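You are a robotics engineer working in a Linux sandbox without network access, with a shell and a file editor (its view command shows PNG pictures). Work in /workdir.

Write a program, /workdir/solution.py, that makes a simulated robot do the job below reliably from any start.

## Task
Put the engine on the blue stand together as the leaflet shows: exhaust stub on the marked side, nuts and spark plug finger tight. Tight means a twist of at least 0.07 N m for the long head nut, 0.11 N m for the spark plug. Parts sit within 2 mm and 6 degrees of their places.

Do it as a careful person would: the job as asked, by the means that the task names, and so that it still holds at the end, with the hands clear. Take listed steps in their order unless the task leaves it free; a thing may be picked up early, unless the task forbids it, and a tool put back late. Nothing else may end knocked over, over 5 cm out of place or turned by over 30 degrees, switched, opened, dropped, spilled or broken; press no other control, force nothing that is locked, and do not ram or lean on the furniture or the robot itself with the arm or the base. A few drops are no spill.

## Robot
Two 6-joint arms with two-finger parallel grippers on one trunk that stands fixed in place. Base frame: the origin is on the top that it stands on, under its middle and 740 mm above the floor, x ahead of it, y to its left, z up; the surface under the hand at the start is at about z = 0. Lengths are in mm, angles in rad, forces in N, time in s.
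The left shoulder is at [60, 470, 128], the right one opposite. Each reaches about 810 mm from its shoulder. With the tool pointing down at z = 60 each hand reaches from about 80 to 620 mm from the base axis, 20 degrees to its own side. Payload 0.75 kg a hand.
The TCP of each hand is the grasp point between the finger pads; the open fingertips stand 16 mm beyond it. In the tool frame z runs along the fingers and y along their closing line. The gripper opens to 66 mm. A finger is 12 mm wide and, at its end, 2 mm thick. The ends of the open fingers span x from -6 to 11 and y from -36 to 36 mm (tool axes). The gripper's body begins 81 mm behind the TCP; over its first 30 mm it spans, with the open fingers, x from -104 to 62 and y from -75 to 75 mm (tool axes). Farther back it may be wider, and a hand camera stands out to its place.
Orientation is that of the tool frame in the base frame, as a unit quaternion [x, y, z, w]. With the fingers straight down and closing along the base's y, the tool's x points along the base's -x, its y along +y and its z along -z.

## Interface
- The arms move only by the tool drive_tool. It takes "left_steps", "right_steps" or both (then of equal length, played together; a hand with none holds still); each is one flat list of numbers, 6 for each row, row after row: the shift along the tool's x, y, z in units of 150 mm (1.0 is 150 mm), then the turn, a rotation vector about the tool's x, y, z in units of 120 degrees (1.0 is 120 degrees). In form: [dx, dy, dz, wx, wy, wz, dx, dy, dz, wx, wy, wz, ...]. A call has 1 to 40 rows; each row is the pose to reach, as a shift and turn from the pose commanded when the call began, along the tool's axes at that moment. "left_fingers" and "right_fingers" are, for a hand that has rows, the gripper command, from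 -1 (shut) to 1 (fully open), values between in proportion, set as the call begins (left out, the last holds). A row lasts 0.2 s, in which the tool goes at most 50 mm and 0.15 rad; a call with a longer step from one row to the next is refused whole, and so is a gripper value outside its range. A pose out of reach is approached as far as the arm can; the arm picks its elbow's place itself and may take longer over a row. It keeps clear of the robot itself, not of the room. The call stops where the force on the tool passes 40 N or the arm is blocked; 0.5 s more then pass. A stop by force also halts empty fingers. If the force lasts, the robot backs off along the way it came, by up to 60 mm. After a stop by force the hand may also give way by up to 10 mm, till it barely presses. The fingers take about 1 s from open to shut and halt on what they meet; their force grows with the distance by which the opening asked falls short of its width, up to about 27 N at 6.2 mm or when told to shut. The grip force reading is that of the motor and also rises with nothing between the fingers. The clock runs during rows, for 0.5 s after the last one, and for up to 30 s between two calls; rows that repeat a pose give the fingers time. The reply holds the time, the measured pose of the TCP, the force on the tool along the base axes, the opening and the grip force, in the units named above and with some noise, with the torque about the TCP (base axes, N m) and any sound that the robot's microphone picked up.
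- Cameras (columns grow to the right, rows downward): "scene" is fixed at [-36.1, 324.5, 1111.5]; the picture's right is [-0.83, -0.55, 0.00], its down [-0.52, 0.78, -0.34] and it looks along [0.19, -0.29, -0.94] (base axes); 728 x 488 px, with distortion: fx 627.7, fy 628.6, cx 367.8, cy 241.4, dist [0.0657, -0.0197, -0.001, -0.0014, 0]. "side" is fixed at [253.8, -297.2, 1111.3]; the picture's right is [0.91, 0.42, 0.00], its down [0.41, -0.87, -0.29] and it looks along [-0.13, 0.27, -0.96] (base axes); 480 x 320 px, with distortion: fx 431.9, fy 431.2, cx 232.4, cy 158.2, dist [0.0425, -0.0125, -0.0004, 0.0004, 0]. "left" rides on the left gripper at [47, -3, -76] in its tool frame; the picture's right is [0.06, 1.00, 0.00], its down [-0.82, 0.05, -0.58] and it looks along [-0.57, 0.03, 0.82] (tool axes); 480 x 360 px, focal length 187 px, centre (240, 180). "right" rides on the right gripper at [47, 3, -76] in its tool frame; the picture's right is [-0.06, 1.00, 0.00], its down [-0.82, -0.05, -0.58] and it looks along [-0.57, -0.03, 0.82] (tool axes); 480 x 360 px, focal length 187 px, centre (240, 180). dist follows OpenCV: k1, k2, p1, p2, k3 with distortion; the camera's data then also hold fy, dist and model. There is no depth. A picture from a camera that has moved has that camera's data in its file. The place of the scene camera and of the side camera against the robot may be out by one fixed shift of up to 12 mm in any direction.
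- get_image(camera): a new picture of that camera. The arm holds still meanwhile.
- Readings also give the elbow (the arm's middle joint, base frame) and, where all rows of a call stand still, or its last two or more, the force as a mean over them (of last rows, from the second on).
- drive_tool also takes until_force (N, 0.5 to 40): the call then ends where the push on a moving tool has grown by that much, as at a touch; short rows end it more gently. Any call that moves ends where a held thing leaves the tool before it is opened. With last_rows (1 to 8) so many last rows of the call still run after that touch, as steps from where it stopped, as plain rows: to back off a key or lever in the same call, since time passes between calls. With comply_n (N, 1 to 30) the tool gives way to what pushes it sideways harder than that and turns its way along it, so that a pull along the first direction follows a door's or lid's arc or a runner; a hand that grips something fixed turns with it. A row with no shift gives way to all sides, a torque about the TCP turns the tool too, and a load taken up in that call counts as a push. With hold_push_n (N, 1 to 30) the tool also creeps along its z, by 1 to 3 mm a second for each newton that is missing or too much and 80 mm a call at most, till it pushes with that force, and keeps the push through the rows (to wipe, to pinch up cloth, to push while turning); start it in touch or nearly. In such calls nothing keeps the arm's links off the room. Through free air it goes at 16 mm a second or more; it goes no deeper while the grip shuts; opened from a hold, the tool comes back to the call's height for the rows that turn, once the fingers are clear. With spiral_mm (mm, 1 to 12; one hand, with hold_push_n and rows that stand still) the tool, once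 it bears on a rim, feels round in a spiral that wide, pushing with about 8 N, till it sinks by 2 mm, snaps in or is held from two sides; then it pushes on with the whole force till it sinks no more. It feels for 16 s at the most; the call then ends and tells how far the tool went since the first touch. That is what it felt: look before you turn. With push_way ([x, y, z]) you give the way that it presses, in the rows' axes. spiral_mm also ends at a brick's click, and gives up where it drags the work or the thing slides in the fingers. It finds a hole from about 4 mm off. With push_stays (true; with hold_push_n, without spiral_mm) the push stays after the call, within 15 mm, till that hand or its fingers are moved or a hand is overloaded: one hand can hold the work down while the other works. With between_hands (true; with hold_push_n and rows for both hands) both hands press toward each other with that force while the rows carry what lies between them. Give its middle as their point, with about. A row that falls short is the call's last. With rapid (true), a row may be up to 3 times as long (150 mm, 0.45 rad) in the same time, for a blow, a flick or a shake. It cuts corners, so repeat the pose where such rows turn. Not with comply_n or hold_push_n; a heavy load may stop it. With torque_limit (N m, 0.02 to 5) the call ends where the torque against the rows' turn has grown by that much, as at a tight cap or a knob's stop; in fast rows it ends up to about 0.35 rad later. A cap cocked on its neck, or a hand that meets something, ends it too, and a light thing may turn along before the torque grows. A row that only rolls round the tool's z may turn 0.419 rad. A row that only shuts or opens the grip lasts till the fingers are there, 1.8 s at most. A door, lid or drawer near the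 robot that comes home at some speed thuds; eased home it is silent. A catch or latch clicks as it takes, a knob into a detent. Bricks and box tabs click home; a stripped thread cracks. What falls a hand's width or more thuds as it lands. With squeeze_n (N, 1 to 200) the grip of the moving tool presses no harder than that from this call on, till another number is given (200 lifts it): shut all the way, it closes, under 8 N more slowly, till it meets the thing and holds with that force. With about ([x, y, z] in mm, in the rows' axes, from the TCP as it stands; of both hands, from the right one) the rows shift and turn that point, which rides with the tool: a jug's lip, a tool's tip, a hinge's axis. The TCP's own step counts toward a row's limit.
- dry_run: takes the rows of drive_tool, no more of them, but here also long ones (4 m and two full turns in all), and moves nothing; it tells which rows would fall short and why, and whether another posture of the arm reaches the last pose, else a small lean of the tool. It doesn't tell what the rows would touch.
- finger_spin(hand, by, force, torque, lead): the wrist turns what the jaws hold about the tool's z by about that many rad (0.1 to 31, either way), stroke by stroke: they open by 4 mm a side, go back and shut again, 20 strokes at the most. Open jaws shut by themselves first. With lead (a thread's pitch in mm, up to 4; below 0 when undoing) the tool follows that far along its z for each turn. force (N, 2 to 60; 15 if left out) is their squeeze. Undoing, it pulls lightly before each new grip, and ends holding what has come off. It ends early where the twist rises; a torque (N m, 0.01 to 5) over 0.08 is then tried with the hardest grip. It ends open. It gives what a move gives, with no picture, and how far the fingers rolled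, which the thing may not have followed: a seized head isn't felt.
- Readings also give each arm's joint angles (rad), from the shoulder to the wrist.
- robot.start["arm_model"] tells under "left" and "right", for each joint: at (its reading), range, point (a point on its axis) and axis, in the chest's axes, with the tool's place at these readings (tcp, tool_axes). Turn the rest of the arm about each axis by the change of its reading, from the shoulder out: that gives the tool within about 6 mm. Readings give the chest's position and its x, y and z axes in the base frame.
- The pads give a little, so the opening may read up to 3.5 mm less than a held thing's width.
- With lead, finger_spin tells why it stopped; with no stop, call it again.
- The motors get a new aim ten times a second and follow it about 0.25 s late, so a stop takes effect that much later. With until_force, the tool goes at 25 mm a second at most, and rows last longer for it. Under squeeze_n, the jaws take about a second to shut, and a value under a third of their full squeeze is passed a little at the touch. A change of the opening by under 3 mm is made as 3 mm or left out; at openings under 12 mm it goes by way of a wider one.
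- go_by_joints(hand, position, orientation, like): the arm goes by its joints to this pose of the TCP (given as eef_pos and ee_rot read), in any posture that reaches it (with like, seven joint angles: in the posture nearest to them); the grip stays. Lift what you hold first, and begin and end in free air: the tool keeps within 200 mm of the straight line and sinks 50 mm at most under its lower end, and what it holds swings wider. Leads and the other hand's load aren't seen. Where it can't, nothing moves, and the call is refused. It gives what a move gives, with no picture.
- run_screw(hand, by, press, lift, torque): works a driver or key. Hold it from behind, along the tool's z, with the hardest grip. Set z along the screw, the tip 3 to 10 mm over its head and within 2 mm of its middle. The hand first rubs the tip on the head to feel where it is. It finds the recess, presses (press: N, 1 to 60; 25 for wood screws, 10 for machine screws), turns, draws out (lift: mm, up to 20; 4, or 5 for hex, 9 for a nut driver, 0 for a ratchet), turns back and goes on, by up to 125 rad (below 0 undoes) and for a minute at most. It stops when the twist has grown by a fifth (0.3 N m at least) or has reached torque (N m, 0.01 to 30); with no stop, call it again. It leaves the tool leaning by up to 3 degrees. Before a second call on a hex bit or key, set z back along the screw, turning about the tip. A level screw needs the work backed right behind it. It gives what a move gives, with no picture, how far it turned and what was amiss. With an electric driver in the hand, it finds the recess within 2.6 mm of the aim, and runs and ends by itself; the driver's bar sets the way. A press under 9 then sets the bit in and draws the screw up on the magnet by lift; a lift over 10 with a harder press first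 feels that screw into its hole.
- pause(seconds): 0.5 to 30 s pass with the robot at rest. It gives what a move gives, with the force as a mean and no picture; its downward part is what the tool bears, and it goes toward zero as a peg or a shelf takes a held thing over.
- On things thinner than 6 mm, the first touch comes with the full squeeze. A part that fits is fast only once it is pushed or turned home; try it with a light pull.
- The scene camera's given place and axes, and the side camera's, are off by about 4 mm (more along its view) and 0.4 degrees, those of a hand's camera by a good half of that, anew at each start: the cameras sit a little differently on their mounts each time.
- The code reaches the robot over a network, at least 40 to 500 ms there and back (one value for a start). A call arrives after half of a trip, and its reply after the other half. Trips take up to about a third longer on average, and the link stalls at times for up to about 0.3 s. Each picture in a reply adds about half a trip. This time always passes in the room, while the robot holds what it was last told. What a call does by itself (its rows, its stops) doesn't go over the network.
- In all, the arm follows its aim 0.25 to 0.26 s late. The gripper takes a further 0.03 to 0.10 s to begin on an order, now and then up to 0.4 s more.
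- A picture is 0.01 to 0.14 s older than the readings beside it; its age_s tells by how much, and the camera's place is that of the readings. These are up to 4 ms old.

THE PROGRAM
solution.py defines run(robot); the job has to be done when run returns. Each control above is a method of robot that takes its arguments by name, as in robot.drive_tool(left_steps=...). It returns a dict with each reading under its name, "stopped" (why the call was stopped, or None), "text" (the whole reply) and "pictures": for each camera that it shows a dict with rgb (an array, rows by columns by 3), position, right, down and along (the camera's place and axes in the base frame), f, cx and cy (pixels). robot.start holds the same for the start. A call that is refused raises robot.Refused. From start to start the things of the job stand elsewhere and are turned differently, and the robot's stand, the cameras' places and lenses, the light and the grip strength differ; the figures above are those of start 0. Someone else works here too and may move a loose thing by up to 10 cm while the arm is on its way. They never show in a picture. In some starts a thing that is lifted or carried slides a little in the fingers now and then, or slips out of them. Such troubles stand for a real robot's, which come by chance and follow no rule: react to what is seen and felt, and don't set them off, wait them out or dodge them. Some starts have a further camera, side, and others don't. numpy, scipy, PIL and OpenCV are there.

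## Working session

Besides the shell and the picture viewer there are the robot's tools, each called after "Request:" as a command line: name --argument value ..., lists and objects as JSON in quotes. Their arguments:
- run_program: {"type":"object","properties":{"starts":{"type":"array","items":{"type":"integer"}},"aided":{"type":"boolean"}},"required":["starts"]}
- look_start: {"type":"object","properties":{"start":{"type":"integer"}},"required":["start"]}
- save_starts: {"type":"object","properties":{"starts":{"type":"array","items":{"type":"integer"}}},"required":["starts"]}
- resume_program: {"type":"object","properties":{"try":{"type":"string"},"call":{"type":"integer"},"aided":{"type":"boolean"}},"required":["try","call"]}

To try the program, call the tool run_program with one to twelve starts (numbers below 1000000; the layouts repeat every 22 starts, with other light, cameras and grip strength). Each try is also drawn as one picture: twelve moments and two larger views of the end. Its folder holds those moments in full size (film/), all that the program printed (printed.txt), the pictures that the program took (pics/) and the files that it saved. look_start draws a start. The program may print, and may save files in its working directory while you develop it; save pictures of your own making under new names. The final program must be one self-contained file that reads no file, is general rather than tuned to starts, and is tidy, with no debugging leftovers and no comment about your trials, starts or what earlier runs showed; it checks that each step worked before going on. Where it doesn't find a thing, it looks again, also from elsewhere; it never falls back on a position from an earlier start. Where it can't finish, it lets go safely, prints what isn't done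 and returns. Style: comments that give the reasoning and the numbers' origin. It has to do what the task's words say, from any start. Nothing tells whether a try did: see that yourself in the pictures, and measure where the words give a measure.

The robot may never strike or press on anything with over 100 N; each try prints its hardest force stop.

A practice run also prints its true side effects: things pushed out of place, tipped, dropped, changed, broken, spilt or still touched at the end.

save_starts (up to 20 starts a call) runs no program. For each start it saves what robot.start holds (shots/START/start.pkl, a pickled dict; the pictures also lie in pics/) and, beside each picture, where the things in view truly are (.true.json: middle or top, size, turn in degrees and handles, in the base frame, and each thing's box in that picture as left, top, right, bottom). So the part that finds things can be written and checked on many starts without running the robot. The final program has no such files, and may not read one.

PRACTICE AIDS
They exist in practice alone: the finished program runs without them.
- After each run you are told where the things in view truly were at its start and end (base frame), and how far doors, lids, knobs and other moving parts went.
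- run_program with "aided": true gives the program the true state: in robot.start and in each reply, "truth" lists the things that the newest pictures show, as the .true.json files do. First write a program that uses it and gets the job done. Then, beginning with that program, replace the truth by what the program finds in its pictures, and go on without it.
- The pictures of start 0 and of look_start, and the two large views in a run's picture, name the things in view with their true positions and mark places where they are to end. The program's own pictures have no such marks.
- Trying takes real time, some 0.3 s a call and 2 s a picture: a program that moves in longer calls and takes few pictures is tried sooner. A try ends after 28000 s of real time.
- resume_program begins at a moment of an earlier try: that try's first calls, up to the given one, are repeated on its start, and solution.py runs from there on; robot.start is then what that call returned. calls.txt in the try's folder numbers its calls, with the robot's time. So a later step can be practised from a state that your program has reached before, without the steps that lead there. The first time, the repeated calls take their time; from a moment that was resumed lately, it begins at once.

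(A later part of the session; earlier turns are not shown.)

```bash
cd /workdir; cat src/60_hand.py src/70_grips.py
```

```text
# ------------------------------------------------------------------ a hand and its camera

class Trouble(Exception):
    """Something went wrong that a new attempt may mend."""


class Lost(Trouble):
    """A thing isn't where it was believed to be."""

    def __init__(self, name):
        super().__init__(f'the {kind(name)} is not where it was')
        self.name = name


class Hand:
    """Moves one arm by true poses, as the world's filter knows them."""

    def __init__(self, world, side):
        self.world, self.side, self.arm = world, side, world.arms[side]
        self.camera, self.home = side + ' camera', self.arm.q
        self.view = View(self.arm.robot.start['pictures'][side])
        world.see(self.view, self.camera, side)

    def tool(self):
        return self.world.where(self.side)

    def reading(self, T):
        return self.world.reading_for(self.side, T)

    def room(self, width=None, **options):
        return Room(self.world, self.side, self.arm.width if width is None else width, **options)

    def snap(self):
        self.world.follow()
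        self.view = View(self.arm.robot.get_image(camera=self.side)['pictures'][self.side])
        self.world.see(self.view, self.camera, self.side, least=.6)

    def see(self, name, others=(), **options):
        return self.world.see(self.view, self.camera, name, others, **options)

    def look(self, name, base='crankcase', **options):
        """Take a picture, find the hand's own place by the base in it, and then the thing; gives its share."""
        self.snap()
        if base in ('board', 'rest'):
            self.see(base, [other for other in self.world.carried_by(base) if other != name])
        for landmark in self.world.landmarks() if base == 'crankcase' else ():
            if landmark != name:
                self.see(landmark)
        return self.see(name, **options)

    def travel(self, q, **options):
        rows = self.room(**options).route(self.arm.q, q)
        if rows is None:
            raise Trouble(f'no free way for the {self.side} arm')
        if not self.arm.drive(rows):
            raise Trouble(f'the {self.side} arm was stopped: {self.arm.stopped}')

    def go(self, T, **options):
        self.travel(self.reading(T), **options)

    def follow(self, poses, **options):
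        rows = np.array([self.reading(T) for T in poses])
        return self.arm.drive(np.clip(rows, LOWEST - .5, HIGHEST + .5), **options)

    def slide(self, T, pace=10., **options):
        """Along a straight line, pace mm a row."""
        start = self.tool()
        step = untwist(inv(start) @ T)
        n = math.ceil(max(np.divide(gap(start, T), (pace, 4.))) + 1e-6)
        return self.follow([start @ twist(step * k / n) for k in range(1, n + 1)], **options)

    def sink(self, T, heights, **options):
        """Straight down the line over T; the first row puts the tool on that line."""
        return self.follow([shift(0, 0, h) @ T for h in heights], **options)

    def lift(self, mm, **options):
        return self.slide(shift(0, 0, mm) @ self.tool(), **options)

    def back_off(self):
        """Rise until the hand is 25 mm clear of everything, or as far as the arm reaches."""
        room = self.room()
        for mm in range(0, 130, 10):
            q = self.reading(shift(0, 0, mm) @ self.tool())
            if room.at(q) > 25 or slack(self.reading(shift(0, 0, mm + 10) @ self.tool())) < 0:
                break
        if mm:
            self.lift(mm, free=False)

    def away(self):
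        return abs(self.arm.q - self.home).max() > 5

    def go_home(self):
        if self.away():
            self.travel(self.home)

    def shows(self, T, name, place, covers):
        """How much of a thing at place the camera would see from the tool pose T (0 to 1)."""
        seen = inv(T @ self.world.value[self.camera]) @ place
        shape = SHAPES[kind(name)]
        return self.view.sight(shape, seen, covers)[4].sum() / shape.edges[:, 8].sum()

    def viewpoints(self, point, far, margin, tilts=(-45, -30, -15, 0, 15)):
        """Joint readings, nearest first, that put a point into the picture's free upper half, far mm off."""
        room, found = self.room(), []
        ahead = apply(self.world.value[self.camera], np.array([0, -.45, .89]) * far)
        for yaw, tilt in itertools.product(range(0, 360, 20), tilts):
            q = self.reading(upright(*point, yaw) @ turn('y', tilt) @ DOWN @ shift(*-ahead))
            if slack(q) > 2 and room.at(q) > margin:
                found.append(q)
        return sorted(found, key=lambda q: abs(q - self.arm.q).max())

    def views_of(self, name, distances):
        """Merits and joint readings of the views of a thing: the larger and the less hidden, the better."""
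        world, place = self.world, self.world.where(name)
        mount, solids = world.value[self.camera], world.covers('bench', [name, *SIDES])
        fingers = gripper_shape(self.arm.width).placed(inv(mount))
        for far in distances:
            for q in self.viewpoints(apply(place, SHAPES[kind(name)].edges[:, :3].mean(0)), far, 20):
                T = links(self.side, q + world.error(self.side))[1]
                shown = self.shows(T, name, place, fingers + [planes @ T @ mount for planes in solids])
                yield shown * 150 / far - abs(q - self.arm.q).max() / 2000 + .05 * self.away(), q


# ------------------------------------------------------------------ grips

@dataclasses.dataclass
class Grip:
    """How a part is pinched. The tool may tilt about the closing line without spoiling the pinch."""
    spot: tuple                    # the middle of the pinch, in the part's frame turned by one of the yaws
    width: float
    yaws: range                    # of the closing line, from the part's y
    period: int                    # the part fits its place again after this turn
    spare: float = 10.             # the fingers open this much wider
    pad: tuple = (4.2, 0, 12)      # the point of the pads that meets the spot: 4 mm in from the tips
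    tilts: range = range(-45, 41, 5)
    fuss: float = 1 / 60           # the merit that each degree of tilt costs
    heavy: bool = False            # it has to be set down; a light part may slide down its stud by itself
    press: float = 11.             # how far the soft arm may be sent past a touch: about 1 N for each mm

    def holds(self):
        """The tool's possible poses in the part's frame."""
        for yaw, flip, tilt in itertools.product(self.yaws, (0, 180) if self.spot[1] else (0,), self.tilts):
            yield turn('z', yaw) @ shift(*self.spot) @ turn('z', flip) @ turn('y', tilt) @ DOWN @ shift(*np.negative(self.pad))


# Gaskets, cylinder and head are about as wide as the open jaws or wider, so one finger goes into their
# middle hole. A fingertip just fits the head's plug hole, if it stands nearly upright.
GRIPS = {
    'dowel': [Grip((0, 0, 9), 9.4, range(0, 360, 15), 15)],
    'base gasket': [Grip((0, 28.05, .5), 7.9, range(90, 360, 180), 90, press=6)],
    'cylinder': [Grip((0, 33, 70), 26, range(0, 360, 180), 360, spare=12, heavy=True)],
    'head gasket': [Grip((0, 26.25, .5), 11.5, range(90, 360, 180), 90, press=6)],
    'head': [Grip((0, (side + 4.4) / 2, 21), side - 4.4, range(yaw, 360, 180), 180, spare=7,
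                  tilts=range(-25, 11, 5), fuss=1 / 10, heavy=True, press=8) for side, yaw in ((35, 90), (46, 0))],
    'washer': [Grip((0, 0, 1), 14.1, range(0, 360, 15), 15)],
    'nut': [Grip((0, 0, 12), 11, range(30, 360, 60), 15)],
    # On the plug, the jaws shut narrowest along the line of its visible corners.
    'plug': [Grip((0, 0, 27), 20.8, range(0, 360, 60), 15, tilts=range(-55, 46, 5))],
}
# These are the same at both ends, so either end may go down.
LENGTHS = {'dowel': 15., 'nut': 19.5}


@dataclasses.dataclass(eq=False)
class Seat:
    """Where a kind of part belongs on some base; the heights count from that place."""
    kind: str
    base: str
    place: np.ndarray
    hover: float    # where it can be carried in
    entry: float    # where it first meets the base
    loose: float    # where it stays when let go: a threaded part stands on its first thread

    def holds(self, T):
        """Whether a part at T lies in this seat, as far as pictures can tell."""
        return math.dist(T[:3, 3], self.place[:3, 3] + (0, 0, self.loose)) < 2.5


def present_seat(world, name):
    """The seat that a waiting part is in. The board's pins stand 5 mm into the parts, the plug 12.5 mm in its socket."""
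    entry = 12.5 if kind(name) == 'plug' and world.parent[name] == 'board' else 5
    return Seat(kind(name), world.parent[name], world.value[name], entry + 25, entry, 0)


def seat_at(part, x, y, z, meets=STUD_TOP, yaw=0, loose=0.):
    return Seat(part, 'crankcase', upright(x, y, z, yaw), max(STUD_TOP, meets) + 18 - z, meets - z, loose)


GASKET = 1.25
CYLINDER_TOP = GASKET - SPIGOT + CYLINDER_HEIGHT
HEAD_TOP = CYLINDER_TOP + GASKET + HEAD_HEIGHT
# The leaflet's steps 2 to 9. Turned by -90 degrees, the cylinder has its stub over the mark,
# and the head's fins run as in the view from above. STUDS goes crosswise.
STEPS = [[seat_at('dowel', x, y, -6.5) for x, y in DOWEL_STUDS],
         [seat_at('base gasket', 0, 0, 0)],
         [seat_at('cylinder', 0, 0, GASKET - SPIGOT, STUD_TOP - SPIGOT, -90)],
         [seat_at('head gasket', 0, 0, CYLINDER_TOP)],
         [seat_at('head', 0, 0, CYLINDER_TOP + GASKET, yaw=-90)],
         [seat_at('washer', x, y, HEAD_TOP) for x, y in STUDS],
         [seat_at('nut', x, y, HEAD_TOP + 2, loose=5.5) for x, y in STUDS],
         [seat_at('plug', 0, 0, HEAD_TOP - 12, HEAD_TOP - 1.5, loose=6.2)]]


@dataclasses.dataclass
class Plan:
    name: str
    hand: Hand
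    grip: Grip
    hold: np.ndarray    # the tool in the part's frame
    seat: Seat
    place: np.ndarray   # the part in the frame of the seat's base
    drop: float         # the height at which it has to be let go
    merit: float


def is_stray(world, name):
    """A small part that lies loose, off its pin or rest."""
    return world.parent[name] == 'bench' and name not in ('cylinder', 'head')


class Planner:
    """Weighs the ways in which one hand can bring a part to a seat with one grip."""

    def __init__(self, hand, name, seat, grip):
        self.hand, self.name, self.seat, self.grip = hand, name, seat, grip
        self.base, self.engine = hand.world.where(seat.base), hand.world.where('crankcase')
        self.room = hand.room(grip.width + grip.spare, skip=[name, *SIDES], laden=False)
        self.fingers = gripper_shape(grip.width).placed(inv(hand.world.value[hand.camera]))
        self.weighed = {}

    def ease(self, T, heights):
        """At most 1: the least of the joints' slack and the clearance along a rise, each by its due."""
        qs = [self.hand.reading(shift(0, 0, h) @ T) for h in heights]
        worst = min(1., min(map(slack, qs)) / 3)
        return worst if worst < 0 else min(worst, min(map(self.room.at, qs)) / 3 - .3)

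    def placing(self, T):
        """Merit and drop, if the tool were at T with the part seated."""
        seat, drop = self.seat, self.seat.entry - 4
        merit = self.ease(T, (seat.hover, seat.entry, drop))
        if merit <= 0:
            return -math.inf, 0
        while drop > seat.loose:
            q = self.hand.reading(shift(0, 0, max(seat.loose, drop - 2)) @ T)
            if slack(q) < .75 or self.room.at(q) < (1.6 if self.grip.heavy else 5):
                break
            drop = max(seat.loose, drop - 2)
        over = shift(0, 0, seat.entry) @ T
        # A nearly stretched arm holds its height poorly.
        bent = min(1.5, (self.hand.reading(over)[2] - 22) / 25)
        return merit + bent + self.hand.shows(over, 'crankcase', self.engine, self.fingers) - drop / 50, drop

    def onward(self, hold, merit=0.):
        """The plans for a part that is held so."""
        for spin in range(0, 360, self.grip.period):
            place = self.seat.place @ turn('z', spin)
            T = self.base @ place @ hold
            key = T.round(1).tobytes()
            if key not in self.weighed:
                self.weighed[key] = self.placing(T)
            more, drop = self.weighed[key]
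            if more > -math.inf:
                yield Plan(self.name, self.hand, self.grip, hold, self.seat, place, drop, merit + more)

    def stray_holds(self, part):
        """A dropped part lies right on a top, so the fingertips go down to that top and no farther.

        If it lies on its side, the tool tilts far toward one end, so that it can later stand the part up.
        """
        grip, level = self.grip, apply(part, SHAPES[kind(self.name)].skin)[:, 2].min()
        if lean(part) > 45:
            grip = dataclasses.replace(grip, yaws=range(0, 360, 30), tilts=[*range(-75, -44, 5), *range(45, 76, 5)])
        for hold in grip.holds():
            T = part @ hold
            T = shift(0, 0, max(0, level + .2 - apply(T, gripper_shape(grip.width).skin)[:, 2].min())) @ T
            # Raised so, the pads still have to reach 0.5 mm past the middle of the pinch.
            if abs(T[2, 1]) < .2 and apply(inv(T) @ part @ hold, grip.pad)[2] < 15.5:
                yield inv(part) @ T

    def plans(self):
        part = self.hand.world.where(self.name)
        stray = is_stray(self.hand.world, self.name)
        for hold in self.stray_holds(part) if stray else self.grip.holds():
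            taking = self.ease(part @ hold, (3 * stray, 15, 45, 80))
            if taking > 0:
                yield from self.onward(hold, taking - lean(part @ hold @ DOWN) * self.grip.fuss)
```

```bash
cd /workdir; cat src/75_scout.py src/80_fit.py
```

```text
# ------------------------------------------------------------------ finding things

BENCH = ((-50, 560), (-560, 560))
# For each thing that stands on the bench: the level of its origin, the turns to try (the others
# follow if these fail, or are ruled out by symmetry), and the share of its edges that has to be
# found, which lies over what other things and shadows reach.
STANDING = {'crankcase': (DECK, (-45, 45), .5), 'board': (0, (-180, 180), .5), 'rest': (0, (-180, 0), .6),
            'cylinder': (0, (-180, 0), .6), 'head': (0, (-180, 0), .48), 'leaflet': (0, (-135, -45), .6)}
# How a dropped part comes to rest on a level: on an end, or on its side.
RESTING = {'dowel': [np.eye(4), shift(-7.5, 0, 4.7) @ turn('y', 90)],
           'nut': [np.eye(4), shift(-9.75, 0, 5.5) @ turn('y', 90)],
           'plug': [shift(-26, 0, 10.4) @ turn('y', 90) @ turn('z', 30)]}


class Scout:
    """Finds the things on the bench, and finds them again when they have been moved."""

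    def __init__(self, robot, world, hands):
        self.robot, self.world, self.hands = robot, world, hands
        self.fixed = [name for name in robot.start['pictures'] if name not in SIDES]
        self.shares = {}
        for base, load in (('board', ON_BOARD), ('rest', ON_REST)):
            for k, (part, T) in enumerate(load):
                world.put(f'{part} {k}' if base == 'board' else part, base, T, spread((.5, .5, .2), (.3, .3, 2)))

    def load(self, name):
        return [] if name == 'crankcase' else self.world.carried_by(name)

    def spot(self, name, camera, view, area, yaws):
        """Sweep one picture for a thing, and enter it in the world if it is there."""
        world, (z, _, sure) = self.world, STANDING[name]
        finds = view.sweep(world.where(camera), world.shape(name, self.load(name)), z, yaws, area, world.covers(camera, [name]))
        for share, T in finds:
            print('   spot', name, camera, round(share, 2), T[:3, 3].round(), round(heading(T)))
            if share < sure:
                break
            if all(lo < v < hi for v, (lo, hi) in zip(T[:2, 3], area)):
                world.put(name, 'bench', upright(*T[:2, 3], z, heading(T)), spread((15, 15, .5), (.2, .2, 3)))
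                if name == 'rest' and self.green('base gasket', camera, view) < self.green('head gasket', camera, view):
                    world.nudge(name, spread(0, (0, 0, 180)))
                self.shares = {key: old for key, old in self.shares.items() if key[1] != name}
                return True
        return False

    def green(self, gasket, camera, view):
        """The rest looks the same both ways round, but the base gasket is green and the other copper."""
        band = [(a * x, b * y, .5) for x, y in ((28, 13), (13, 28)) for a in (1, -1) for b in (1, -1)]
        rgb = sample(view.image, view.project(apply(inv(self.world.where(camera)) @ self.world.where(gasket), band))[None])[0]
        return np.median(rgb[:, 1] - rgb[:, 0])

    def compare(self, views):
        """Fit all things in the fixed cameras' views; what shows far worse than before has been moved."""
        for (camera, view), name in itertools.product(views, STANDING):
            if self.world.known(name) and self.world.parent[name] == 'bench':
                share = self.world.see(view, camera, name, self.load(name), least=.5)
                before = self.shares.setdefault((camera, name), share)
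                if before > .55 and share < .6 * before and name != 'crankcase':
                    raise Lost(name)

    def clear_for(self, hand):
        for other in self.hands.values():
            if other is not hand:
                other.go_home()

    def overview(self):
        for hand in self.hands.values():
            hand.go_home()
        return [(name + ' camera', View(self.robot.get_image(camera=name)['pictures'][name])) for name in self.fixed]

    def tour(self, area):
        """Views of a hand camera from high over the area, its middle first."""
        middle = np.mean(area, 1)
        spots = [middle + np.multiply(way, np.ptp(area, axis=1)) / 3 for way in ((0, 0), (0, 1), (0, -1), (1, 0), (-1, 0))]
        for x, y in spots:
            hand = self.hands['left' if y > 0 else 'right']
            self.clear_for(hand)
            # With the fingertips at 280 mm the hand passes over all things, even unknown ones.
            high = [q for q in hand.viewpoints((x, y, 0), 430, 40) if links(hand.side, q)[1][2, 3] > 296]
            if high:
                hand.travel(high[0])
                hand.snap()
                yield hand.camera, hand.view

    def search(self, name, area=BENCH):
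        """Look anew, with the fixed cameras and then from the hands."""
        self.world.forget(name)
        views = self.overview()
        for camera, view in itertools.chain(views, self.tour(area)):
            if self.spot(name, camera, view, area, STANDING[name][1] if name in ('rest', 'cylinder', 'head') else (-180, 180)):
                return self.compare(views)
        raise Lost(name)

    def visit(self, name, distances=(150, 190, 240)):
        """Take the hands to where a thing should show best, one place after the other, well apart."""
        views = [(merit, hand, q) for hand in self.hands.values() for merit, q in hand.views_of(name, distances)]
        used = []
        for merit, hand, q in sorted(views, key=lambda view: -view[0]):
            if merit > .08 and all(hand is not other or abs(q - old).max() > 30 for other, old in used):
                used.append((hand, q))
                self.clear_for(hand)
                if hand.room().route(hand.arm.q, q) is not None:
                    hand.travel(q)
                    yield hand

    def confirm(self, name, base, T, sigma, jump=None):
        """Suppose that a thing is at T on base; it is, if it shows there in two views of three."""
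        self.world.put(name, base, T, sigma)
        shares = []
        for hand in itertools.islice(self.visit(name), 3):
            shares.append(hand.look(name, 'crankcase' if base == 'bench' else base, least=.42, jump=jump))
            print('   confirm', name, base, shares, self.world.where(name)[:3, 3])
            if sum(share >= .42 for share in shares) == 2:
                return True
            if max(shares) < .2 or len(shares) == 2 and max(shares) < .42:
                break
        self.world.forget(name)
        return False

    def suspects(self, name, hand, z, area):
        """Poses in which a dropped part seems to lie on about the level z, in a hand's newest picture."""
        world, place, found = self.world, self.world.where(hand.camera), []
        shape, covers = SHAPES[kind(name)], world.covers(hand.camera, [name])
        taken = [world.where(other)[:3, 3] for other in world.things() if kind(other) in GRIPS]
        for rest in RESTING.get(kind(name), [np.eye(4)]):
            yaws = (0, 360) if kind(name) == 'plug' else (0, 180) if lean(rest) else (0, 90)
            for share, T in hand.view.sweep(place, Shape(brass=shape.brass).join(shape, rest), z, yaws, area, covers):
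                # Along the ray, onto the top that is there.
                level = world.level(*T[:2, 3], z + 12)
                spot = place[:3, 3] + (T[:3, 3] - place[:3, 3]) * (level - place[2, 3]) / (T[2, 3] - place[2, 3])
                if share > .45 and abs(level - z) < 12 and all(math.dist(spot, other) > 15 for other in taken):
                    found.append((share, upright(*spot, heading(T)) @ rest, rest))
        return sorted(found, key=lambda f: -f[0])

    def comb(self, name, middle):
        """Look for a dropped part on the engine and on the bench, in rings round where it fell."""
        world, tried = self.world, []
        x, y, _ = world.where('crankcase')[:3, 3]
        top = world.level(x + 32, y, 300)
        rings = [middle + radius * np.array([math.cos(a), math.sin(a)])
                 for radius, n in ((0, 1), (110, 6), (240, 10)) for a in np.arange(n) * 2 * math.pi / n]
        spots = [(x, y, top, 50)] * (math.dist(middle, (x, y)) < 100) + [(*spot, 4, 150) for spot in rings]
        for x, y, z, reach in spots:
            world.put(name, 'bench', upright(x, y, z + 5), spread(1, 1))
            hand = next(self.visit(name, (200, 260)), None)
            world.forget(name)
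            if hand is None:
                continue
            hand.look('crankcase')
            for share, T, rest in self.suspects(name, hand, z, ((x - reach, x + reach), (y - reach, y + reach)))[:3]:
                print('   suspect', name, round(share, 2), T[:3, 3], heading(T @ inv(rest)), lean(rest))
                if sum(gap(T, old)[0] < 6 for old in tried) < 2:
                    tried.append(T)
                    if self.confirm(name, 'bench', T, scatter(spread((3, 3, .7), (1.5, 4, 10)), inv(rest))):
                        return
        raise Lost(name)

    def survey(self):
        pictures = self.robot.start['pictures']
        views = [(name + ' camera', View(pictures[name])) for name in self.fixed]
        for camera, view in views:
            self.world.put(camera, 'bench', view.place, spread(8, .4))
        near = [(hand.camera, hand.view) for hand in self.hands.values()]
        for name, (_, yaws, _) in STANDING.items():
            # From afar, the leaflet's four plain edges are easily taken for the room's.
            any(self.spot(name, camera, view, BENCH, yaws) for camera, view in (near + views if name == 'leaflet' else views + near))
        self.compare(views)

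    def calibrate(self, hand):
        """Look at the crankcase from several sides, each time from nearer, to learn the joints' offsets."""
        used, shares = [hand.home], []
        for far in (260, 200, 170, 220, 190):
            spots = hand.viewpoints(apply(self.world.where('crankcase'), (0, 0, 50)), far, (far - 100) / 3)
            if spots:
                used.append(max(spots, key=lambda q: min(50, min(abs(q - u)[3:].max() for u in used)) - .1 * abs(q - hand.arm.q).max()))
                hand.travel(used[-1])
                shares.append(hand.look('crankcase'))
            if sum(share > .5 for share in shares) == 3:
                return
        raise Lost('crankcase')


# ------------------------------------------------------------------ putting a part on

class Fitting:
    """Brings one part from where it waits to its seat."""

    def __init__(self, plan):
        self.plan, self.name, self.grip, self.part = plan, plan.name, plan.grip, plan.seat.kind
        self.hand, self.arm, self.world = plan.hand, plan.hand.arm, plan.hand.world
        self.origin, self.stray = present_seat(self.world, self.name), is_stray(self.world, self.name)
        self.loose = self.origin.base if self.origin.base in ('board', 'rest') else self.name
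        self.pinch = self.grip.width

    def grasp(self):
        return self.world.where(self.name) @ self.plan.hold

    def spy(self, mm):
        """Find the waiting part, and first what it lies on, which may have been nudged by mm."""
        world, hand, load = self.world, self.hand, self.world.carried_by(self.loose)
        world.loosen(self.loose, level_spread(world.where(self.loose), mm, mm))
        hand.snap()
        # A small part is too few pixels to be called missing here; the fingers will tell.
        if hand.see(self.loose, load, jump=level_spread(world.where(self.loose), 6, 5)) < .4 and not self.stray:
            raise Lost(self.loose)
        if self.name != self.loose:
            hand.see(self.name)

    def take(self):
        world, hand, grip = self.world, self.hand, self.grip
        self.arm.fingers(grip.width + grip.spare)
        # At 80 mm the fingers pass over whatever may have been pushed here since the last look.
        hand.go(shift(0, 0, 80) @ self.grasp())
        self.spy(1.5)
        hand.slide(shift(0, 0, 20) @ self.grasp())
        self.spy(.3)
        for _ in range(5):
            # The last 7 mm go along the fingers; by then all joints move the way that they end.
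            goal = self.grasp()
            path = [shift(0, 0, h) @ goal @ shift(0, 0, -7) for h in (8, 5, 2)] + [goal @ shift(0, 0, -d) for d in (7, 5, 3, 1.5, 0)]
            if self.stray or self.name == 'head':
                # Here the fingertips go down till they touch.
                hand.follow(path + [shift(0, 0, -2 * self.stray) @ goal], until_force=8, free=False)
            elif not hand.follow(path):
                raise Trouble(f'the hand was stopped on its way to the {self.part}')
            self.spy(1.5)
            miss = apply(inv(self.grasp()) @ hand.tool(), grip.pad) - grip.pad
            print('take miss', miss)
            if (abs(miss) < (2.2, 2.5, 1.8)).all():
                break
            hand.slide(hand.tool() @ shift(0, 0, -7), free=False)
            hand.lift(12)
            self.spy(1)
        else:
            raise Trouble(f'the fingers did not get round the {self.part}')
        self.arm.fingers(0)
        self.pinch = self.arm.width
        if not self.held():
            raise Lost(self.name)
        # The pads give, so the opening reads up to 3.5 mm less than the part's width.
        if not -3.5 < self.pinch - grip.width < 3:
            raise Trouble(f'the fingers shut to {self.pinch} mm, which is not the {self.part}')
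        world.follow()
        # A hexagon that was taken by its corners rolls onto its flats.
        world.hand_over(self.name, hand.side, spread(1.2, (3, 3, 15) if self.stray else 2))
        hand.look(self.name, 'bench')

    def held(self):
        return self.arm.width > self.grip.width / 3

    def offset(self):
        """How far the part is from its place, in the axes of the seat's base."""
        return (inv(self.world.where(self.plan.seat.base)) @ self.world.where(self.name))[:3, 3] - self.plan.place[:3, 3]

    def height(self):
        return self.offset()[2]

    def aside(self):
        return math.hypot(*self.offset()[:2])

    def goal(self, height=0.):
        """The tool's pose that holds the part so far over its seat."""
        return self.world.where(self.plan.seat.base) @ shift(0, 0, height) @ self.plan.place @ inv(self.world.value[self.name])

    def look(self, **options):
        return self.hand.look(self.name, self.plan.seat.base, **options)

    def watch(self, mm=.3, degrees=1.5):
        """Follow the held part, which may have moved so much in the fingers, or slid much farther."""
        if not self.held():
            raise Lost(self.name)
        # Between the pads it slides mostly along its own axis, and swings about the closing line (y).
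        hold = inv(self.world.value[self.name])
        pinch = upright(*apply(hold, self.grip.pad), math.degrees(math.atan2(-hold[0, 1], hold[1, 1])))
        self.world.loosen(self.name, scatter(spread((.6 * mm, .3 * mm, mm), (degrees / 2, degrees, degrees / 2)), pinch))
        self.look(jump=scatter(spread((1.2, .4, 3.5), (3, 7, 3)), pinch))

    def replan(self):
        """After a slide in the fingers, the planned pose of the tool may be out of reach or collide."""
        hold = inv(self.world.value[self.name])
        if max(np.divide(gap(hold @ shift(*self.grip.pad), self.plan.hold @ shift(*self.grip.pad)), (3.5, 6))) < 1:
            return False
        plans = Planner(self.hand, self.name, self.plan.seat, self.grip).onward(hold)
        plan = max(plans, key=lambda plan: plan.merit, default=None)
        print('replan', untwist(inv(self.plan.hold) @ hold) / spread(1, 1), plan and plan.drop)
        if plan is None:
            raise Trouble(f'the {self.part} has slid too far in the fingers')
        self.plan = plan
        return True

    def rise(self):
        """Straight up, off the pin or the studs."""
        self.hand.lift(max(1, self.plan.seat.hover - self.height()) if self.aside() < 10 else 40, free=self.aside() >= 10)

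    def carry(self):
        self.rise()
        self.watch(.4, 2)
        if self.grip.heavy and abs(self.arm.width - self.pinch) > 1.5:
            raise Trouble(f'the {self.part} is slipping')
        self.replan()
        for _ in range(3):
            self.hand.go(self.goal(self.plan.seat.hover))
            self.watch(1, 3)
            if not self.replan():
                break

    def press(self, poses):
        """Where the arm is stiff, a few millimetres past a touch would press hard."""
        self.hand.follow(poses, free=False, until_force=20)
        self.watch(.5, 3)

    def wiggle(self, height, radius):
        """Go round twice while pressing on, which frees the joints and lets the chamfers guide the part."""
        ring = [shift(radius * math.cos(a), radius * math.sin(a)) for a in np.arange(16) * math.pi / 4]
        self.press([way @ self.goal(height) for way in ring + [np.eye(4)]])
        print('wiggle', self.offset(), self.arm.force)

    def line_up(self):
        """Come to rest just over the entry; the joints are most exact after a short run in one way."""
        entry = self.plan.seat.entry
        for allowed in (1.8, 2.2, 2.6, 3):
            self.hand.slide(self.goal(entry + 13), free=False)
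            self.hand.sink(self.goal(entry), (10, 7, 4.5))
            self.watch()
            print('over', self.offset() - (0, 0, entry))
            if self.aside() < allowed:
                return
        raise Trouble(f'the {self.part} could not be lined up')

    def set_on(self):
        """Bring the part down through the seat's entry."""
        entry, press = self.plan.seat.entry, self.grip.press
        # The studs' chamfers are 2 mm long.
        inside = entry - np.clip(entry - self.plan.drop - 1.5, 2.3, 3.2)
        for _ in range(5):
            self.line_up()
            self.press([self.goal(entry + h) for h in (3.5, 2.5, 1.6, .9, .2, -.5, -1.2, -2, -3, -4.5, -6)])
            print('after', self.offset() - (0, 0, entry), self.arm.force)
            for depth, radius in ((3 + press / 2, 1.2), (press, 2.2)):
                if self.height() > inside:
                    self.wiggle(entry - depth, radius)
            if self.height() <= inside and self.aside() < 2.5:
                return
        raise Trouble(f'the {self.part} did not go on')

    def lower(self):
        """Down the studs, 30 mm between looks; what sticks on the way is wiggled."""
        drop, stalls = self.plan.drop, 0
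        while (height := self.height()) > drop + 1.5 and stalls < 3:
            aim = max(drop, height - 30)
            self.hand.sink(self.goal(), np.linspace(height, aim, 2 + int((height - aim) / 5))[1:], free=False, until_force=14)
            self.watch()
            print('lower', aim, self.offset(), self.arm.force)
            if self.height() > height - 1.5:
                # A light part that sits on its stud finds the rest of the way best by itself.
                if not self.grip.heavy or self.height() < drop + 3:
                    return
                stalls += 1
                self.wiggle(self.height() - self.grip.press, .8 * stalls)

    def let_go(self):
        """Open and rise clear; gives whether the part is sure to lie in its place."""
        world, hand, seat, height = self.world, self.hand, self.plan.seat, self.height()
        clear = hand.tool()[2, 3] + seat.hover - height
        self.arm.fingers(self.grip.width + self.grip.spare, relax=True)
        world.put(self.name, seat.base, shift(0, 0, seat.loose) @ self.plan.place, spread((.5, .5, 1.5), (1, 1, 4 if seat.loose else 1)))
        share = self.look()
        hand.slide(hand.tool() @ shift(0, 0, -7), free=False)
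        hand.lift(max(10, clear - hand.tool()[2, 3]))
        share = max(share, self.look())
        print('clear', self.offset(), share)
        # A light part that has gone well down its stud can't have left it, even if it is hidden now.
        return not self.grip.heavy and height < seat.entry - 15 or share >= .45 and seat.holds(world.value[self.name])

    def put_back(self):
        """Set the part down where it was taken from."""
        if self.aside() < 10:
            self.rise()
        self.plan = dataclasses.replace(self.plan, seat=self.origin, place=self.origin.place, drop=0)
        self.hand.go(self.goal(self.origin.hover))
        try:
            self.set_on()
        finally:
            if not self.let_go():
                raise Lost(self.name)

    def run(self):
        """Gives whether the part is sure to lie in its place."""
        self.take()
        try:
            self.carry()
            self.set_on()
        except Trouble:
            if not self.held():
                raise Lost(self.name) from None
            self.put_back()
            raise
        # What leaves the fingers now slides down the stud by itself.
        with contextlib.suppress(Lost):
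            self.lower()
        return self.let_go()
```

```bash
cd /workdir; cat src/85_screw.py src/30_view.py
```

```text
# ------------------------------------------------------------------ screwing

@dataclasses.dataclass
class Thread:
    flats: float
    spot: float       # the height on the part that the fingertips come down to
    opening: float    # leaves 3.5 mm a side round the hexagon's corners
    pitch: float
    tight: float      # N m, from the task
    square: float     # the heading, from the tool's, at which the jaws shut narrowest on it


THREADS = {'nut': Thread(11, 5, 20, 1., .07, 30), 'plug': Thread(20.8, 22.5, 30, 1.25, .11, 0)}


class Screwing:
    """Turns a nut or the plug, which stands on its thread, by strokes of the last joint."""

    def __init__(self, world, hands, name, seat):
        self.world, self.name, self.seat, self.thread = world, name, seat, THREADS[seat.kind]
        stances = [stance for hand in hands for stance in self.stances(hand)]
        if not stances:
            raise Trouble(f'no hand can turn the {seat.kind}')
        _, self.hand, self.slant, self.first, self.last = max(stances, key=lambda stance: stance[0])
        self.arm, self.misses = self.hand.arm, 0

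    def height(self):
        return (inv(self.world.where('crankcase') @ self.seat.place) @ self.world.where(self.name))[2, 3]

    def reading(self, hand, slant, rolled, rise=0., pad=0.):
        """Joint readings with the fingertips beside the part, pad mm off the tool's axis along its x."""
        spot = shift(*apply(self.world.where(self.name), (0, 0, self.thread.spot + rise))) @ slant @ DOWN
        sign = SIDES[hand.side]
        spot = spot @ turn('z', rolled - sign * hand.reading(spot @ shift(0, 0, -16))[5])
        return np.r_[hand.reading(spot @ shift(-pad, 0, -16))[:5], sign * rolled]

    def stances(self, hand):
        """Merit, hand, slant of the tool and range of the roll, for the least slants that are in reach.

        Near the robot the shoulder can't swing in far enough, so the tool has to lean.
        """
        room, found = hand.room(self.thread.opening, skip=[self.name, *SIDES]), []
        rolls = np.arange(-170, 171, 10)
        for degrees, way in [(0, 0), *itertools.product(range(2, 25, 2), range(0, 360, 45))]:
            slant = turn('z', way) @ turn('y', degrees) @ turn('z', -way)
            ends = [self.reading(hand, slant, 0, rise) for rise in (-self.height(), 25)]
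            if min(map(slack, ends)) < .7 or ends[1][2] < 32:
                continue
            free = [min(room.at(np.r_[q[:5], SIDES[hand.side] * r]) - due for q, due in zip(ends, (0, 8))) > 0 for r in rolls]
            spans = [[r for r, _ in span] for clear, span in itertools.groupby(zip(rolls, free), lambda f: f[1]) if clear]
            span = max(spans, key=len, default=[0])
            if span[-1] - span[0] >= 110:
                merit = (span[-1] - span[0]) / 100 - degrees / 6 + min(2., (ends[0][2] - 25) / 15) + hand.away() / 2
                found.append((merit, hand, slant, span[0], span[-1]))
            if len(found) > 12:
                break
        return found

    def rolled(self):
        return SIDES[self.hand.side] * self.arm.q[5]

    def askew(self):
        """The roll that would lay the pads on two flats."""
        return wrap(self.thread.square - heading(inv(self.hand.tool() @ DOWN) @ self.world.where(self.name)), 60)

    def start(self):
        """The earliest roll at which the pads lie on two flats, with 10 degrees in hand for a correction."""
        return self.first + 10 + (self.rolled() + self.askew() - self.first - 10) % 60

    def look(self, degrees=5.):
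        self.world.loosen(self.name, spread((.1, .1, .3), (.4, .4, degrees)))
        return self.hand.look(self.name, jump=spread((.3, .3, 2), (2, 2, 20)))

    def come(self, rise, pad=0.):
        q = self.reading(self.hand, self.slant, self.rolled() + self.askew(), rise, pad)
        self.arm.drive(paced(self.hand.side, [self.arm.q, q], 4, 4))

    def centre(self, pad=0., allowed=2.):
        """Turning on the spot keeps the hand's place only roughly, and the part sinks as it turns."""
        for _ in range(4):
            miss = apply(inv(self.hand.tool()) @ self.world.where(self.name), (0, 0, self.thread.spot)) - (pad, 0, 16)
            print('   centre', miss, 'askew %.1f height %.2f' % (self.askew(), self.height()))
            if (abs(miss) < (2, allowed, 2)).all() and abs(self.askew()) < 6:
                return
            if math.hypot(*miss[:2]) > 6:
                # The part may no longer be between the fingers.
                self.hand.lift(25, free=False)
                self.come(22, pad)
                self.look(0)
            self.come(0, pad)
            self.look(0)

    def pinched(self):
        return self.arm.width > self.thread.flats - 3.5

    def missed(self):
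        """The fingers have shut on something thinner than the hexagon."""
        self.arm.fingers(self.thread.opening)
        self.misses += 1
        if self.misses > 2 or self.look(20) < .3:
            raise Lost(self.name)
        return False

    def stroke(self, caught):
        """One stroke; gives whether the twist ended it."""
        # Until the thread has caught, a sideways pull makes the part climb off: aim well and press it on.
        self.centre(allowed=2 if caught else 1.2)
        self.arm.fingers(0, relax=True)
        if not self.pinched():
            return self.missed()
        if not caught:
            self.hand.lift(-2.5, free=False)
        # The stop comes a quarter of a second late, so go slowly where the seat may be near. A hard twist
        # would squeeze the hexagon out over the pads' edge; the last of it is left to tighten().
        pace = 23 if self.height() > 1.5 else 10
        got = self.arm.roll(self.last - self.rolled(), pace, torque_limit=.9 * self.thread.tight)
        stopped = bool(self.arm.stopped) or -self.arm.twist > self.thread.tight + .07
        print('   stroke %.0f twist %.2f width %.1f' % (got, self.arm.twist, self.arm.width), stopped)
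        self.arm.fingers(self.thread.opening, relax=True)
        self.world.nudge(self.name, spread((0, 0, -got / 360 * self.thread.pitch), (0, 0, -got)))
        return stopped

    def tighten(self):
        """Turn on in small steps, measuring the twist; gives it, less the wrist's own friction."""
        self.arm.roll(-8)
        idle = np.mean([self.step(2) for _ in range(4)])
        self.look(0)
        # With the hexagon in the middle of the pads, both of them bear on a corner.
        self.centre(pad=3.5)
        self.arm.fingers(0, relax=True)
        twists = []
        while len(twists) < 4 or len(twists) < 12 and np.mean(twists[-4:]) < 1.7 * self.thread.tight:
            if not self.pinched():
                return self.missed()
            twists.append(self.step(2) - idle)
        print('   tighten idle %.3f' % idle, np.array(twists), self.arm.width)
        self.arm.fingers(self.thread.opening, relax=True)
        self.world.nudge(self.name, spread(0, (0, 0, -len(twists))))
        return np.mean(twists[-4:])

    def step(self, degrees):
        self.arm.roll(degrees)
        return -self.arm.twist

    def run(self):
        self.arm.fingers(self.thread.opening)
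        self.hand.travel(self.reading(self.hand, self.slant, self.first + 30, 35))
        self.look(8)
        self.arm.roll(self.start() - self.rolled())
        self.come(22)
        self.look(0)
        self.come(0)
        self.look(0)
        low = early = jammed = 0
        for count in range(30):
            stopped = self.stroke(caught=count > 1 or self.height() < self.seat.loose - 2)
            if stopped:
                self.look(20)
            self.arm.roll(self.start() - self.rolled())
            self.look()
            # Weak fingers may slip before the stop's twist is reached; then the part just stays low.
            low += self.height() < .4
            # Well over its seat, one stop may be the wrist's own friction.
            early = (early + 1) * stopped
            if stopped and (self.height() < 1.5 or early > 1) or low > 2:
                twist = self.tighten()
                self.look(10)
                print('   twist %.3f height %.2f' % (twist, self.height()))
                jammed += twist > 1.25 * self.thread.tight
                if jammed and self.height() < 2 and twist > 1.25 * self.thread.tight:
                    self.come(35)
                    return
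                if jammed > 1 or low > 7:
                    break
        raise Trouble(f'the {self.seat.kind} did not come tight')


# ------------------------------------------------------------------ pictures

def sample(image, uv):
    uv = uv.astype(np.float32)
    return cv2.remap(image, uv[..., 0], uv[..., 1], cv2.INTER_LINEAR, borderMode=cv2.BORDER_REPLICATE)


class View:
    """One picture, and the fitting of shapes to its edges."""

    def __init__(self, picture):
        self.rgb = picture['rgb']
        self.focal = np.array([picture['f'], picture.get('fy', picture['f'])], float)
        self.centre = np.array([picture['cx'], picture['cy']], float) - .5
        self.dist = np.array(picture.get('dist', np.zeros(5)), float)
        axes = np.array([picture[k] for k in ('right', 'down', 'along')], float).T
        self.place = pose(picture['position'], Rotation.from_matrix(axes).as_matrix())
        # Dividing by the picture's mean level makes the edge thresholds hold in any light.
        self.image = cv2.GaussianBlur(self.rgb.astype(np.float32), (0, 0), .6)
        self.image *= 100 / max(30., float(np.mean(self.image)))
        self.size = np.array(self.rgb.shape[1::-1])

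    def hues(self):
        """The logarithms of red over green and of green over blue, which shade doesn't change."""
        level = np.log(cv2.GaussianBlur(self.rgb.astype(np.float32), (0, 0), .8) + 8)
        return level[..., 0] - level[..., 1], level[..., 1] - level[..., 2]

    def brass(self):
        """1 on brass and right beside it, 0 elsewhere. This measure reads 0.45 on nuts and dowels, 0.13 on the wood."""
        red, yellow = self.hues
        return cv2.dilate(np.clip((yellow - .5 * abs(red) - .13) / .11, 0, 1), np.ones((5, 5)))

    def project(self, points):
        xy = points[:, :2] / np.maximum(points[:, 2:], 1.)
        if self.dist.any():
            k1, k2, p1, p2, k3 = self.dist
            x, y = xy.T
            r2 = np.minimum(x * x + y * y, 1.5)
            k = 1 + r2 * (k1 + r2 * (k2 + r2 * k3))
            xy = np.c_[x * k + 2 * p1 * x * y + p2 * (r2 + 2 * x * x),
                       y * k + p1 * (r2 + 2 * y * y) + 2 * p2 * x * y]
        return xy * self.focal + self.centre

    def sight(self, shape, T, covers=(), border=3):
        """The edge points of a shape at T (camera frame) that should show."""
        e = shape.edges
        P = e[:, :3].copy()
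        rods = e[:, 6] != 0
        axis, r = e[rods, 3:6], e[rods, 6:7]
        aside = np.cross(axis, inv(T)[:3, 3] - P[rods])
        far = np.linalg.norm(aside, axis=1, keepdims=True)
        cos = np.minimum(abs(r) / far, 1.)
        P[rods] += (abs(r) * cos * np.cross(aside, axis) + r * np.sqrt(1 - cos ** 2) * aside) / far
        X = apply(T, P)
        uv = self.project(X)
        along = self.project(X + .05 * e[:, 3:6] @ T[:3, :3].T) - uv
        # An edge that runs toward the camera has no direction in the picture.
        length = np.linalg.norm(along, axis=1)
        true_length = length * X[:, 2] / (.05 * self.focal[0])
        keep = (X[:, 2] > 15) & (uv > border).all(1) & (uv < self.size - 1 - border).all(1) & (true_length > .15)
        # Covers are taken a little too large, but what lies right on one still shows.
        nearer = X[keep] * (1 - 2 / X[keep, 2:])
        keep[keep] = ~hidden(X[keep], shape.placed(T)) & ~hidden(nearer, covers, -.7)
        normal = np.c_[along[keep, 1], -along[keep, 0]] / length[keep, None]
        return P[keep], uv[keep], normal, e[keep, 7], e[keep, 8] * np.minimum(1., true_length[keep])

    def _strength(self, uv, normal, sign, offsets):
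        """How sharply the colour changes across each edge, at offsets along its normal."""
        line = uv[:, None] + normal[:, None] * np.r_[offsets[0] - .5, offsets, offsets[-1] + .5][None, :, None]
        side = (normal[:, ::-1] * [-1, 1])[:, None]
        profile = sum(sample(self.image, line + k * side) for k in (-1, 0, 1)) / 3
        step = profile[:, 2:] - profile[:, :-2]
        grey = step.mean(2)
        colour = np.linalg.norm(step - grey[..., None], axis=2)
        grey = np.where(grey * sign[:, None] < 0, 0, grey)
        return np.sqrt(grey ** 2 + 2 * colour ** 2)

    def match(self, uv, normal, sign, reach, brass):
        """Offset of the likeliest edge from each point, and how much it is worth (0 to 1)."""
        offsets = np.arange(-math.ceil(2 * reach) - 1, math.ceil(2 * reach) + 2) / 2
        g = self._strength(uv, normal, sign, offsets)
        mid = g[:, 1:-1]
        peak = (mid >= g[:, :-2]) & (mid > g[:, 2:])
        if brass:
            peak = peak * sample(self.brass, uv[:, None] + normal[:, None] * offsets[None, 1:-1, None])
        merit = peak * mid / (mid + 12) * np.exp(-(offsets[1:-1] / reach) ** 2)
        k, i = merit.argmax(1) + 1, np.arange(len(g))
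        a, b, c = g[i, k - 1], g[i, k], g[i, k + 1]
        offset = offsets[k] + .25 * np.clip((a - c) / np.minimum(a - 2 * b + c, -1e-6), -1, 1)
        return offset, peak[i, k - 1] * b ** 2 / (b ** 2 + 25)

    def refine(self, shape, T, prior, root, covers=(), reaches=(3, 3, 2, 2, 1.5, 1.5)):
        """Fit T to the edges, held near prior.

        root @ untwist(inv(prior) @ T) is the departure in standard deviations.
        Gives the pose, the share of edge points that were found, and the
        information matrix of a twist in the shape's frame.
        """
        share, info = 0., root.T @ root
        for reach in reaches:
            P, uv, normal, sign, weight = self.sight(shape, T, covers)
            if len(P) < 8:
                return T, 0., info
            offset, worth = self.match(uv, normal, sign, reach, shape.brass)
            J = np.stack([((self.project(apply(T @ twist(d), P)) - uv) * normal).sum(1) / 1e-4
                          for d in np.eye(6) * 1e-4], 1)
            away, step = root @ untwist(inv(prior) @ T), np.zeros(6)
            for _ in range(4):
                miss = offset - J @ step
                # 1 px for each point: neighbours err alike, so they don't average down fully.
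                w = weight * worth / (1 + (miss / (.3 * reach)) ** 2) ** 2
                info = J.T @ (w[:, None] * J) + root.T @ root
                step = np.linalg.solve(info, J.T @ (w * offset) - root.T @ away)
            T = T @ twist(step)
            share = float((weight * worth * np.exp(-(miss / .8) ** 2)).sum() / weight.sum())
        return T, share, info

    def slopes(self):
        """For 16 directions, a map (0 to 1) of edges that get brighter that way; then 8 for either way."""
        gx, gy = (cv2.Sobel(self.image, cv2.CV_32F, *d, scale=.125) for d in ((1, 0), (0, 1)))
        mx, my = gx.mean(2), gy.mean(2)
        cx, cy = gx - mx[..., None], gy - my[..., None]
        total = mx ** 2 + my ** 2 + 2 * (cx ** 2 + cy ** 2).sum(2) + 1e-6
        maps = []
        for a in np.arange(16) * math.pi / 8:
            c, s = math.cos(a), math.sin(a)
            part = np.maximum(mx * c + my * s, 0) ** 2 + 2 * ((cx * c + cy * s) ** 2).sum(2)
            maps.append((part / total) ** 3 * part / (part + 40))
        maps += [np.maximum(maps[k], maps[k + 8]) for k in range(8)]
        # Taking off the local mean keeps busy places from matching everything.
        return [cv2.GaussianBlur(m, (0, 0), .8) - .7 * cv2.GaussianBlur(m, (0, 0), 5) for m in maps]

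    def search(self, shape, T, reach, covers=(), most=350):
        """Slide the shape's outline up to reach px over the picture: best score and slide."""
        P, uv, normal, sign, weight = self.sight(shape, T, covers, border=-reach // 2)
        if len(P) < 8:
            return -1., np.zeros(2)
        pick = np.linspace(0, len(P) - 1, min(most, len(P))).astype(int)
        angle = np.round(np.arctan2(normal[:, 1], normal[:, 0]) * 8 / math.pi).astype(int)
        layer = np.where(sign == 0, 16 + angle % 8, (angle + 8 * (sign < 0)) % 16)
        n = 2 * reach + 1
        total = np.zeros((n, n), np.float32)
        for i in pick:
            u, v = np.round(uv[i]).astype(int) - reach
            window = np.s_[max(v, 0):max(v + n, 0), max(u, 0):max(u + n, 0)]
            patch = self.slopes[layer[i]][window] * (self.brass[window] if shape.brass else 1)
            total[max(-v, 0):max(-v, 0) + patch.shape[0], max(-u, 0):max(-u, 0) + patch.shape[1]] += weight[i] * patch
        v, u = np.unravel_index(total.argmax(), total.shape)
        return float(total[v, u] / weight[pick].sum()), np.array([u - reach, v - reach])

    def find(self, shape, prior, cov, covers):
        """As refine(), but first searching as far as cov lets the shape stray in the picture."""
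        root = np.linalg.cholesky(np.linalg.inv(cov)).T
        P, uv = self.sight(shape, prior, covers, border=-30)[:2]
        if len(P) < 8:
            return prior, 0., root.T @ root
        ways = np.linalg.inv(root)
        moves = np.stack([self.project(apply(prior @ twist(way * 1e-3), P)) - uv for way in ways.T], 2) / 1e-3
        stray = math.sqrt((moves ** 2).sum() / len(P) / 2)
        starts = [prior]
        if stray > 1.2:
            # search() covers slides; the three strongest other changes of the outline are tried in steps of 2 px.
            slide = np.linalg.pinv(moves.mean(0))
            warps = (moves - moves.mean(0)) @ (np.eye(6) - slide @ moves.mean(0))
            _, sizes, axes = np.linalg.svd(warps.reshape(-1, 6) / math.sqrt(len(P)), full_matrices=False)
            counts = np.minimum((4, 2, 1), np.round(2.2 * sizes[:3] / 2)).astype(int)
            tries = []
            for amounts in itertools.product(*(np.arange(-n, n + 1) * 2.2 / (n + .5) for n in counts)):
                step = amounts @ axes[:3]
                score, by = self.search(shape, prior @ twist(ways @ step), int(min(60, 3 + 3 * stray)), covers)
                tries.append((score, step + slide @ by))
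            for _, step in sorted(tries, key=lambda t: -t[0])[:4]:
                for _ in range(2):
                    step = step + slide @ self.search(shape, prior @ twist(ways @ step), 5, covers)[1]
                starts.append(prior @ twist(ways @ step))
        reaches = (4, 3, 3, 2, 2, 1.5, 1.5) if stray > 1.2 else (3, 2, 2, 1.5, 1.5)
        fits = [self.refine(shape, T, prior, root, covers, reaches) for T in starts]
        # A fit that lies many standard deviations off has to be that much clearer to count.
        fits = [(T, share - .003 * np.sum((root @ untwist(inv(prior) @ T)) ** 2), info) for T, share, info in fits]
        return max(fits, key=lambda fit: fit[1])

    def on_level(self, place, uv, z):
        """Where the ray through a pixel meets the level z, for the camera at place."""
        ray = place[:3, :3] @ np.r_[(uv - self.centre) / self.focal, 1]
        return place[:3, 3] + ray * (z - place[2, 3]) / min(ray[2], -1e-3)

    def sweep(self, place, shape, z, yaws, area, covers):
        """The likeliest poses, best first, of a shape that stands on the level z within area (x, y ranges)."""
        back, middle = inv(place), shape.edges[:, :3].mean(0)
        sparse = Shape(brass=shape.brass).join(shape)
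        sparse.edges = shape.edges[::1 + len(shape.edges) // 260]
        radius = np.linalg.norm(shape.edges[:, :2] - middle[:2], axis=1).mean()

        def slid(T, reach, covers=()):
            score, by = self.search(sparse, back @ T, reach, covers)
            uv = self.project(apply(back @ T, [middle]))[0]
            return score, pose(self.on_level(place, uv + by, z + middle[2]) - self.on_level(place, uv, z + middle[2])) @ T

        tries = []
        for uv in itertools.product(*(range(0, n + 30, 60) for n in self.size)):
            spot = self.on_level(place, np.array(uv), z + middle[2])
            if all(lo - 50 < v < hi + 50 for v, (lo, hi) in zip(spot, area)):
                # Neighbouring turns differ by about 4 px at the outline.
                step = np.clip(math.degrees(4 * apply(back, spot)[2] / self.focal[0] / radius), 3, 15)
                for yaw in np.arange(*yaws, step):
                    tries.append((*slid(upright(*spot[:2], z, yaw) @ shift(*-middle[:2]), 32), step))
        found = []
        for _, T, step in sorted(tries, key=lambda t: -t[0])[:14]:
            turns = [T @ shift(*middle) @ turn('z', step * k / 4) @ shift(*-middle) for k in range(-2, 3)]
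            T = back @ max((slid(t, 6) for t in turns), key=lambda t: t[0])[1]
            # The whole shape counts, so that a scrap of it in view can't pass for a find.
            T, share, _ = self.refine(shape, T, T, np.diag(1 / spread((10, 10, 3), (.3, .3, 5))), covers)
            seen = len(self.sight(shape, T, covers)[0]) / max(1, len(self.sight(shape, T, border=-10000)[0]))
            found.append((share * min(1., .3 + seen), place @ T))
        return sorted(found, key=lambda f: -f[0])
```

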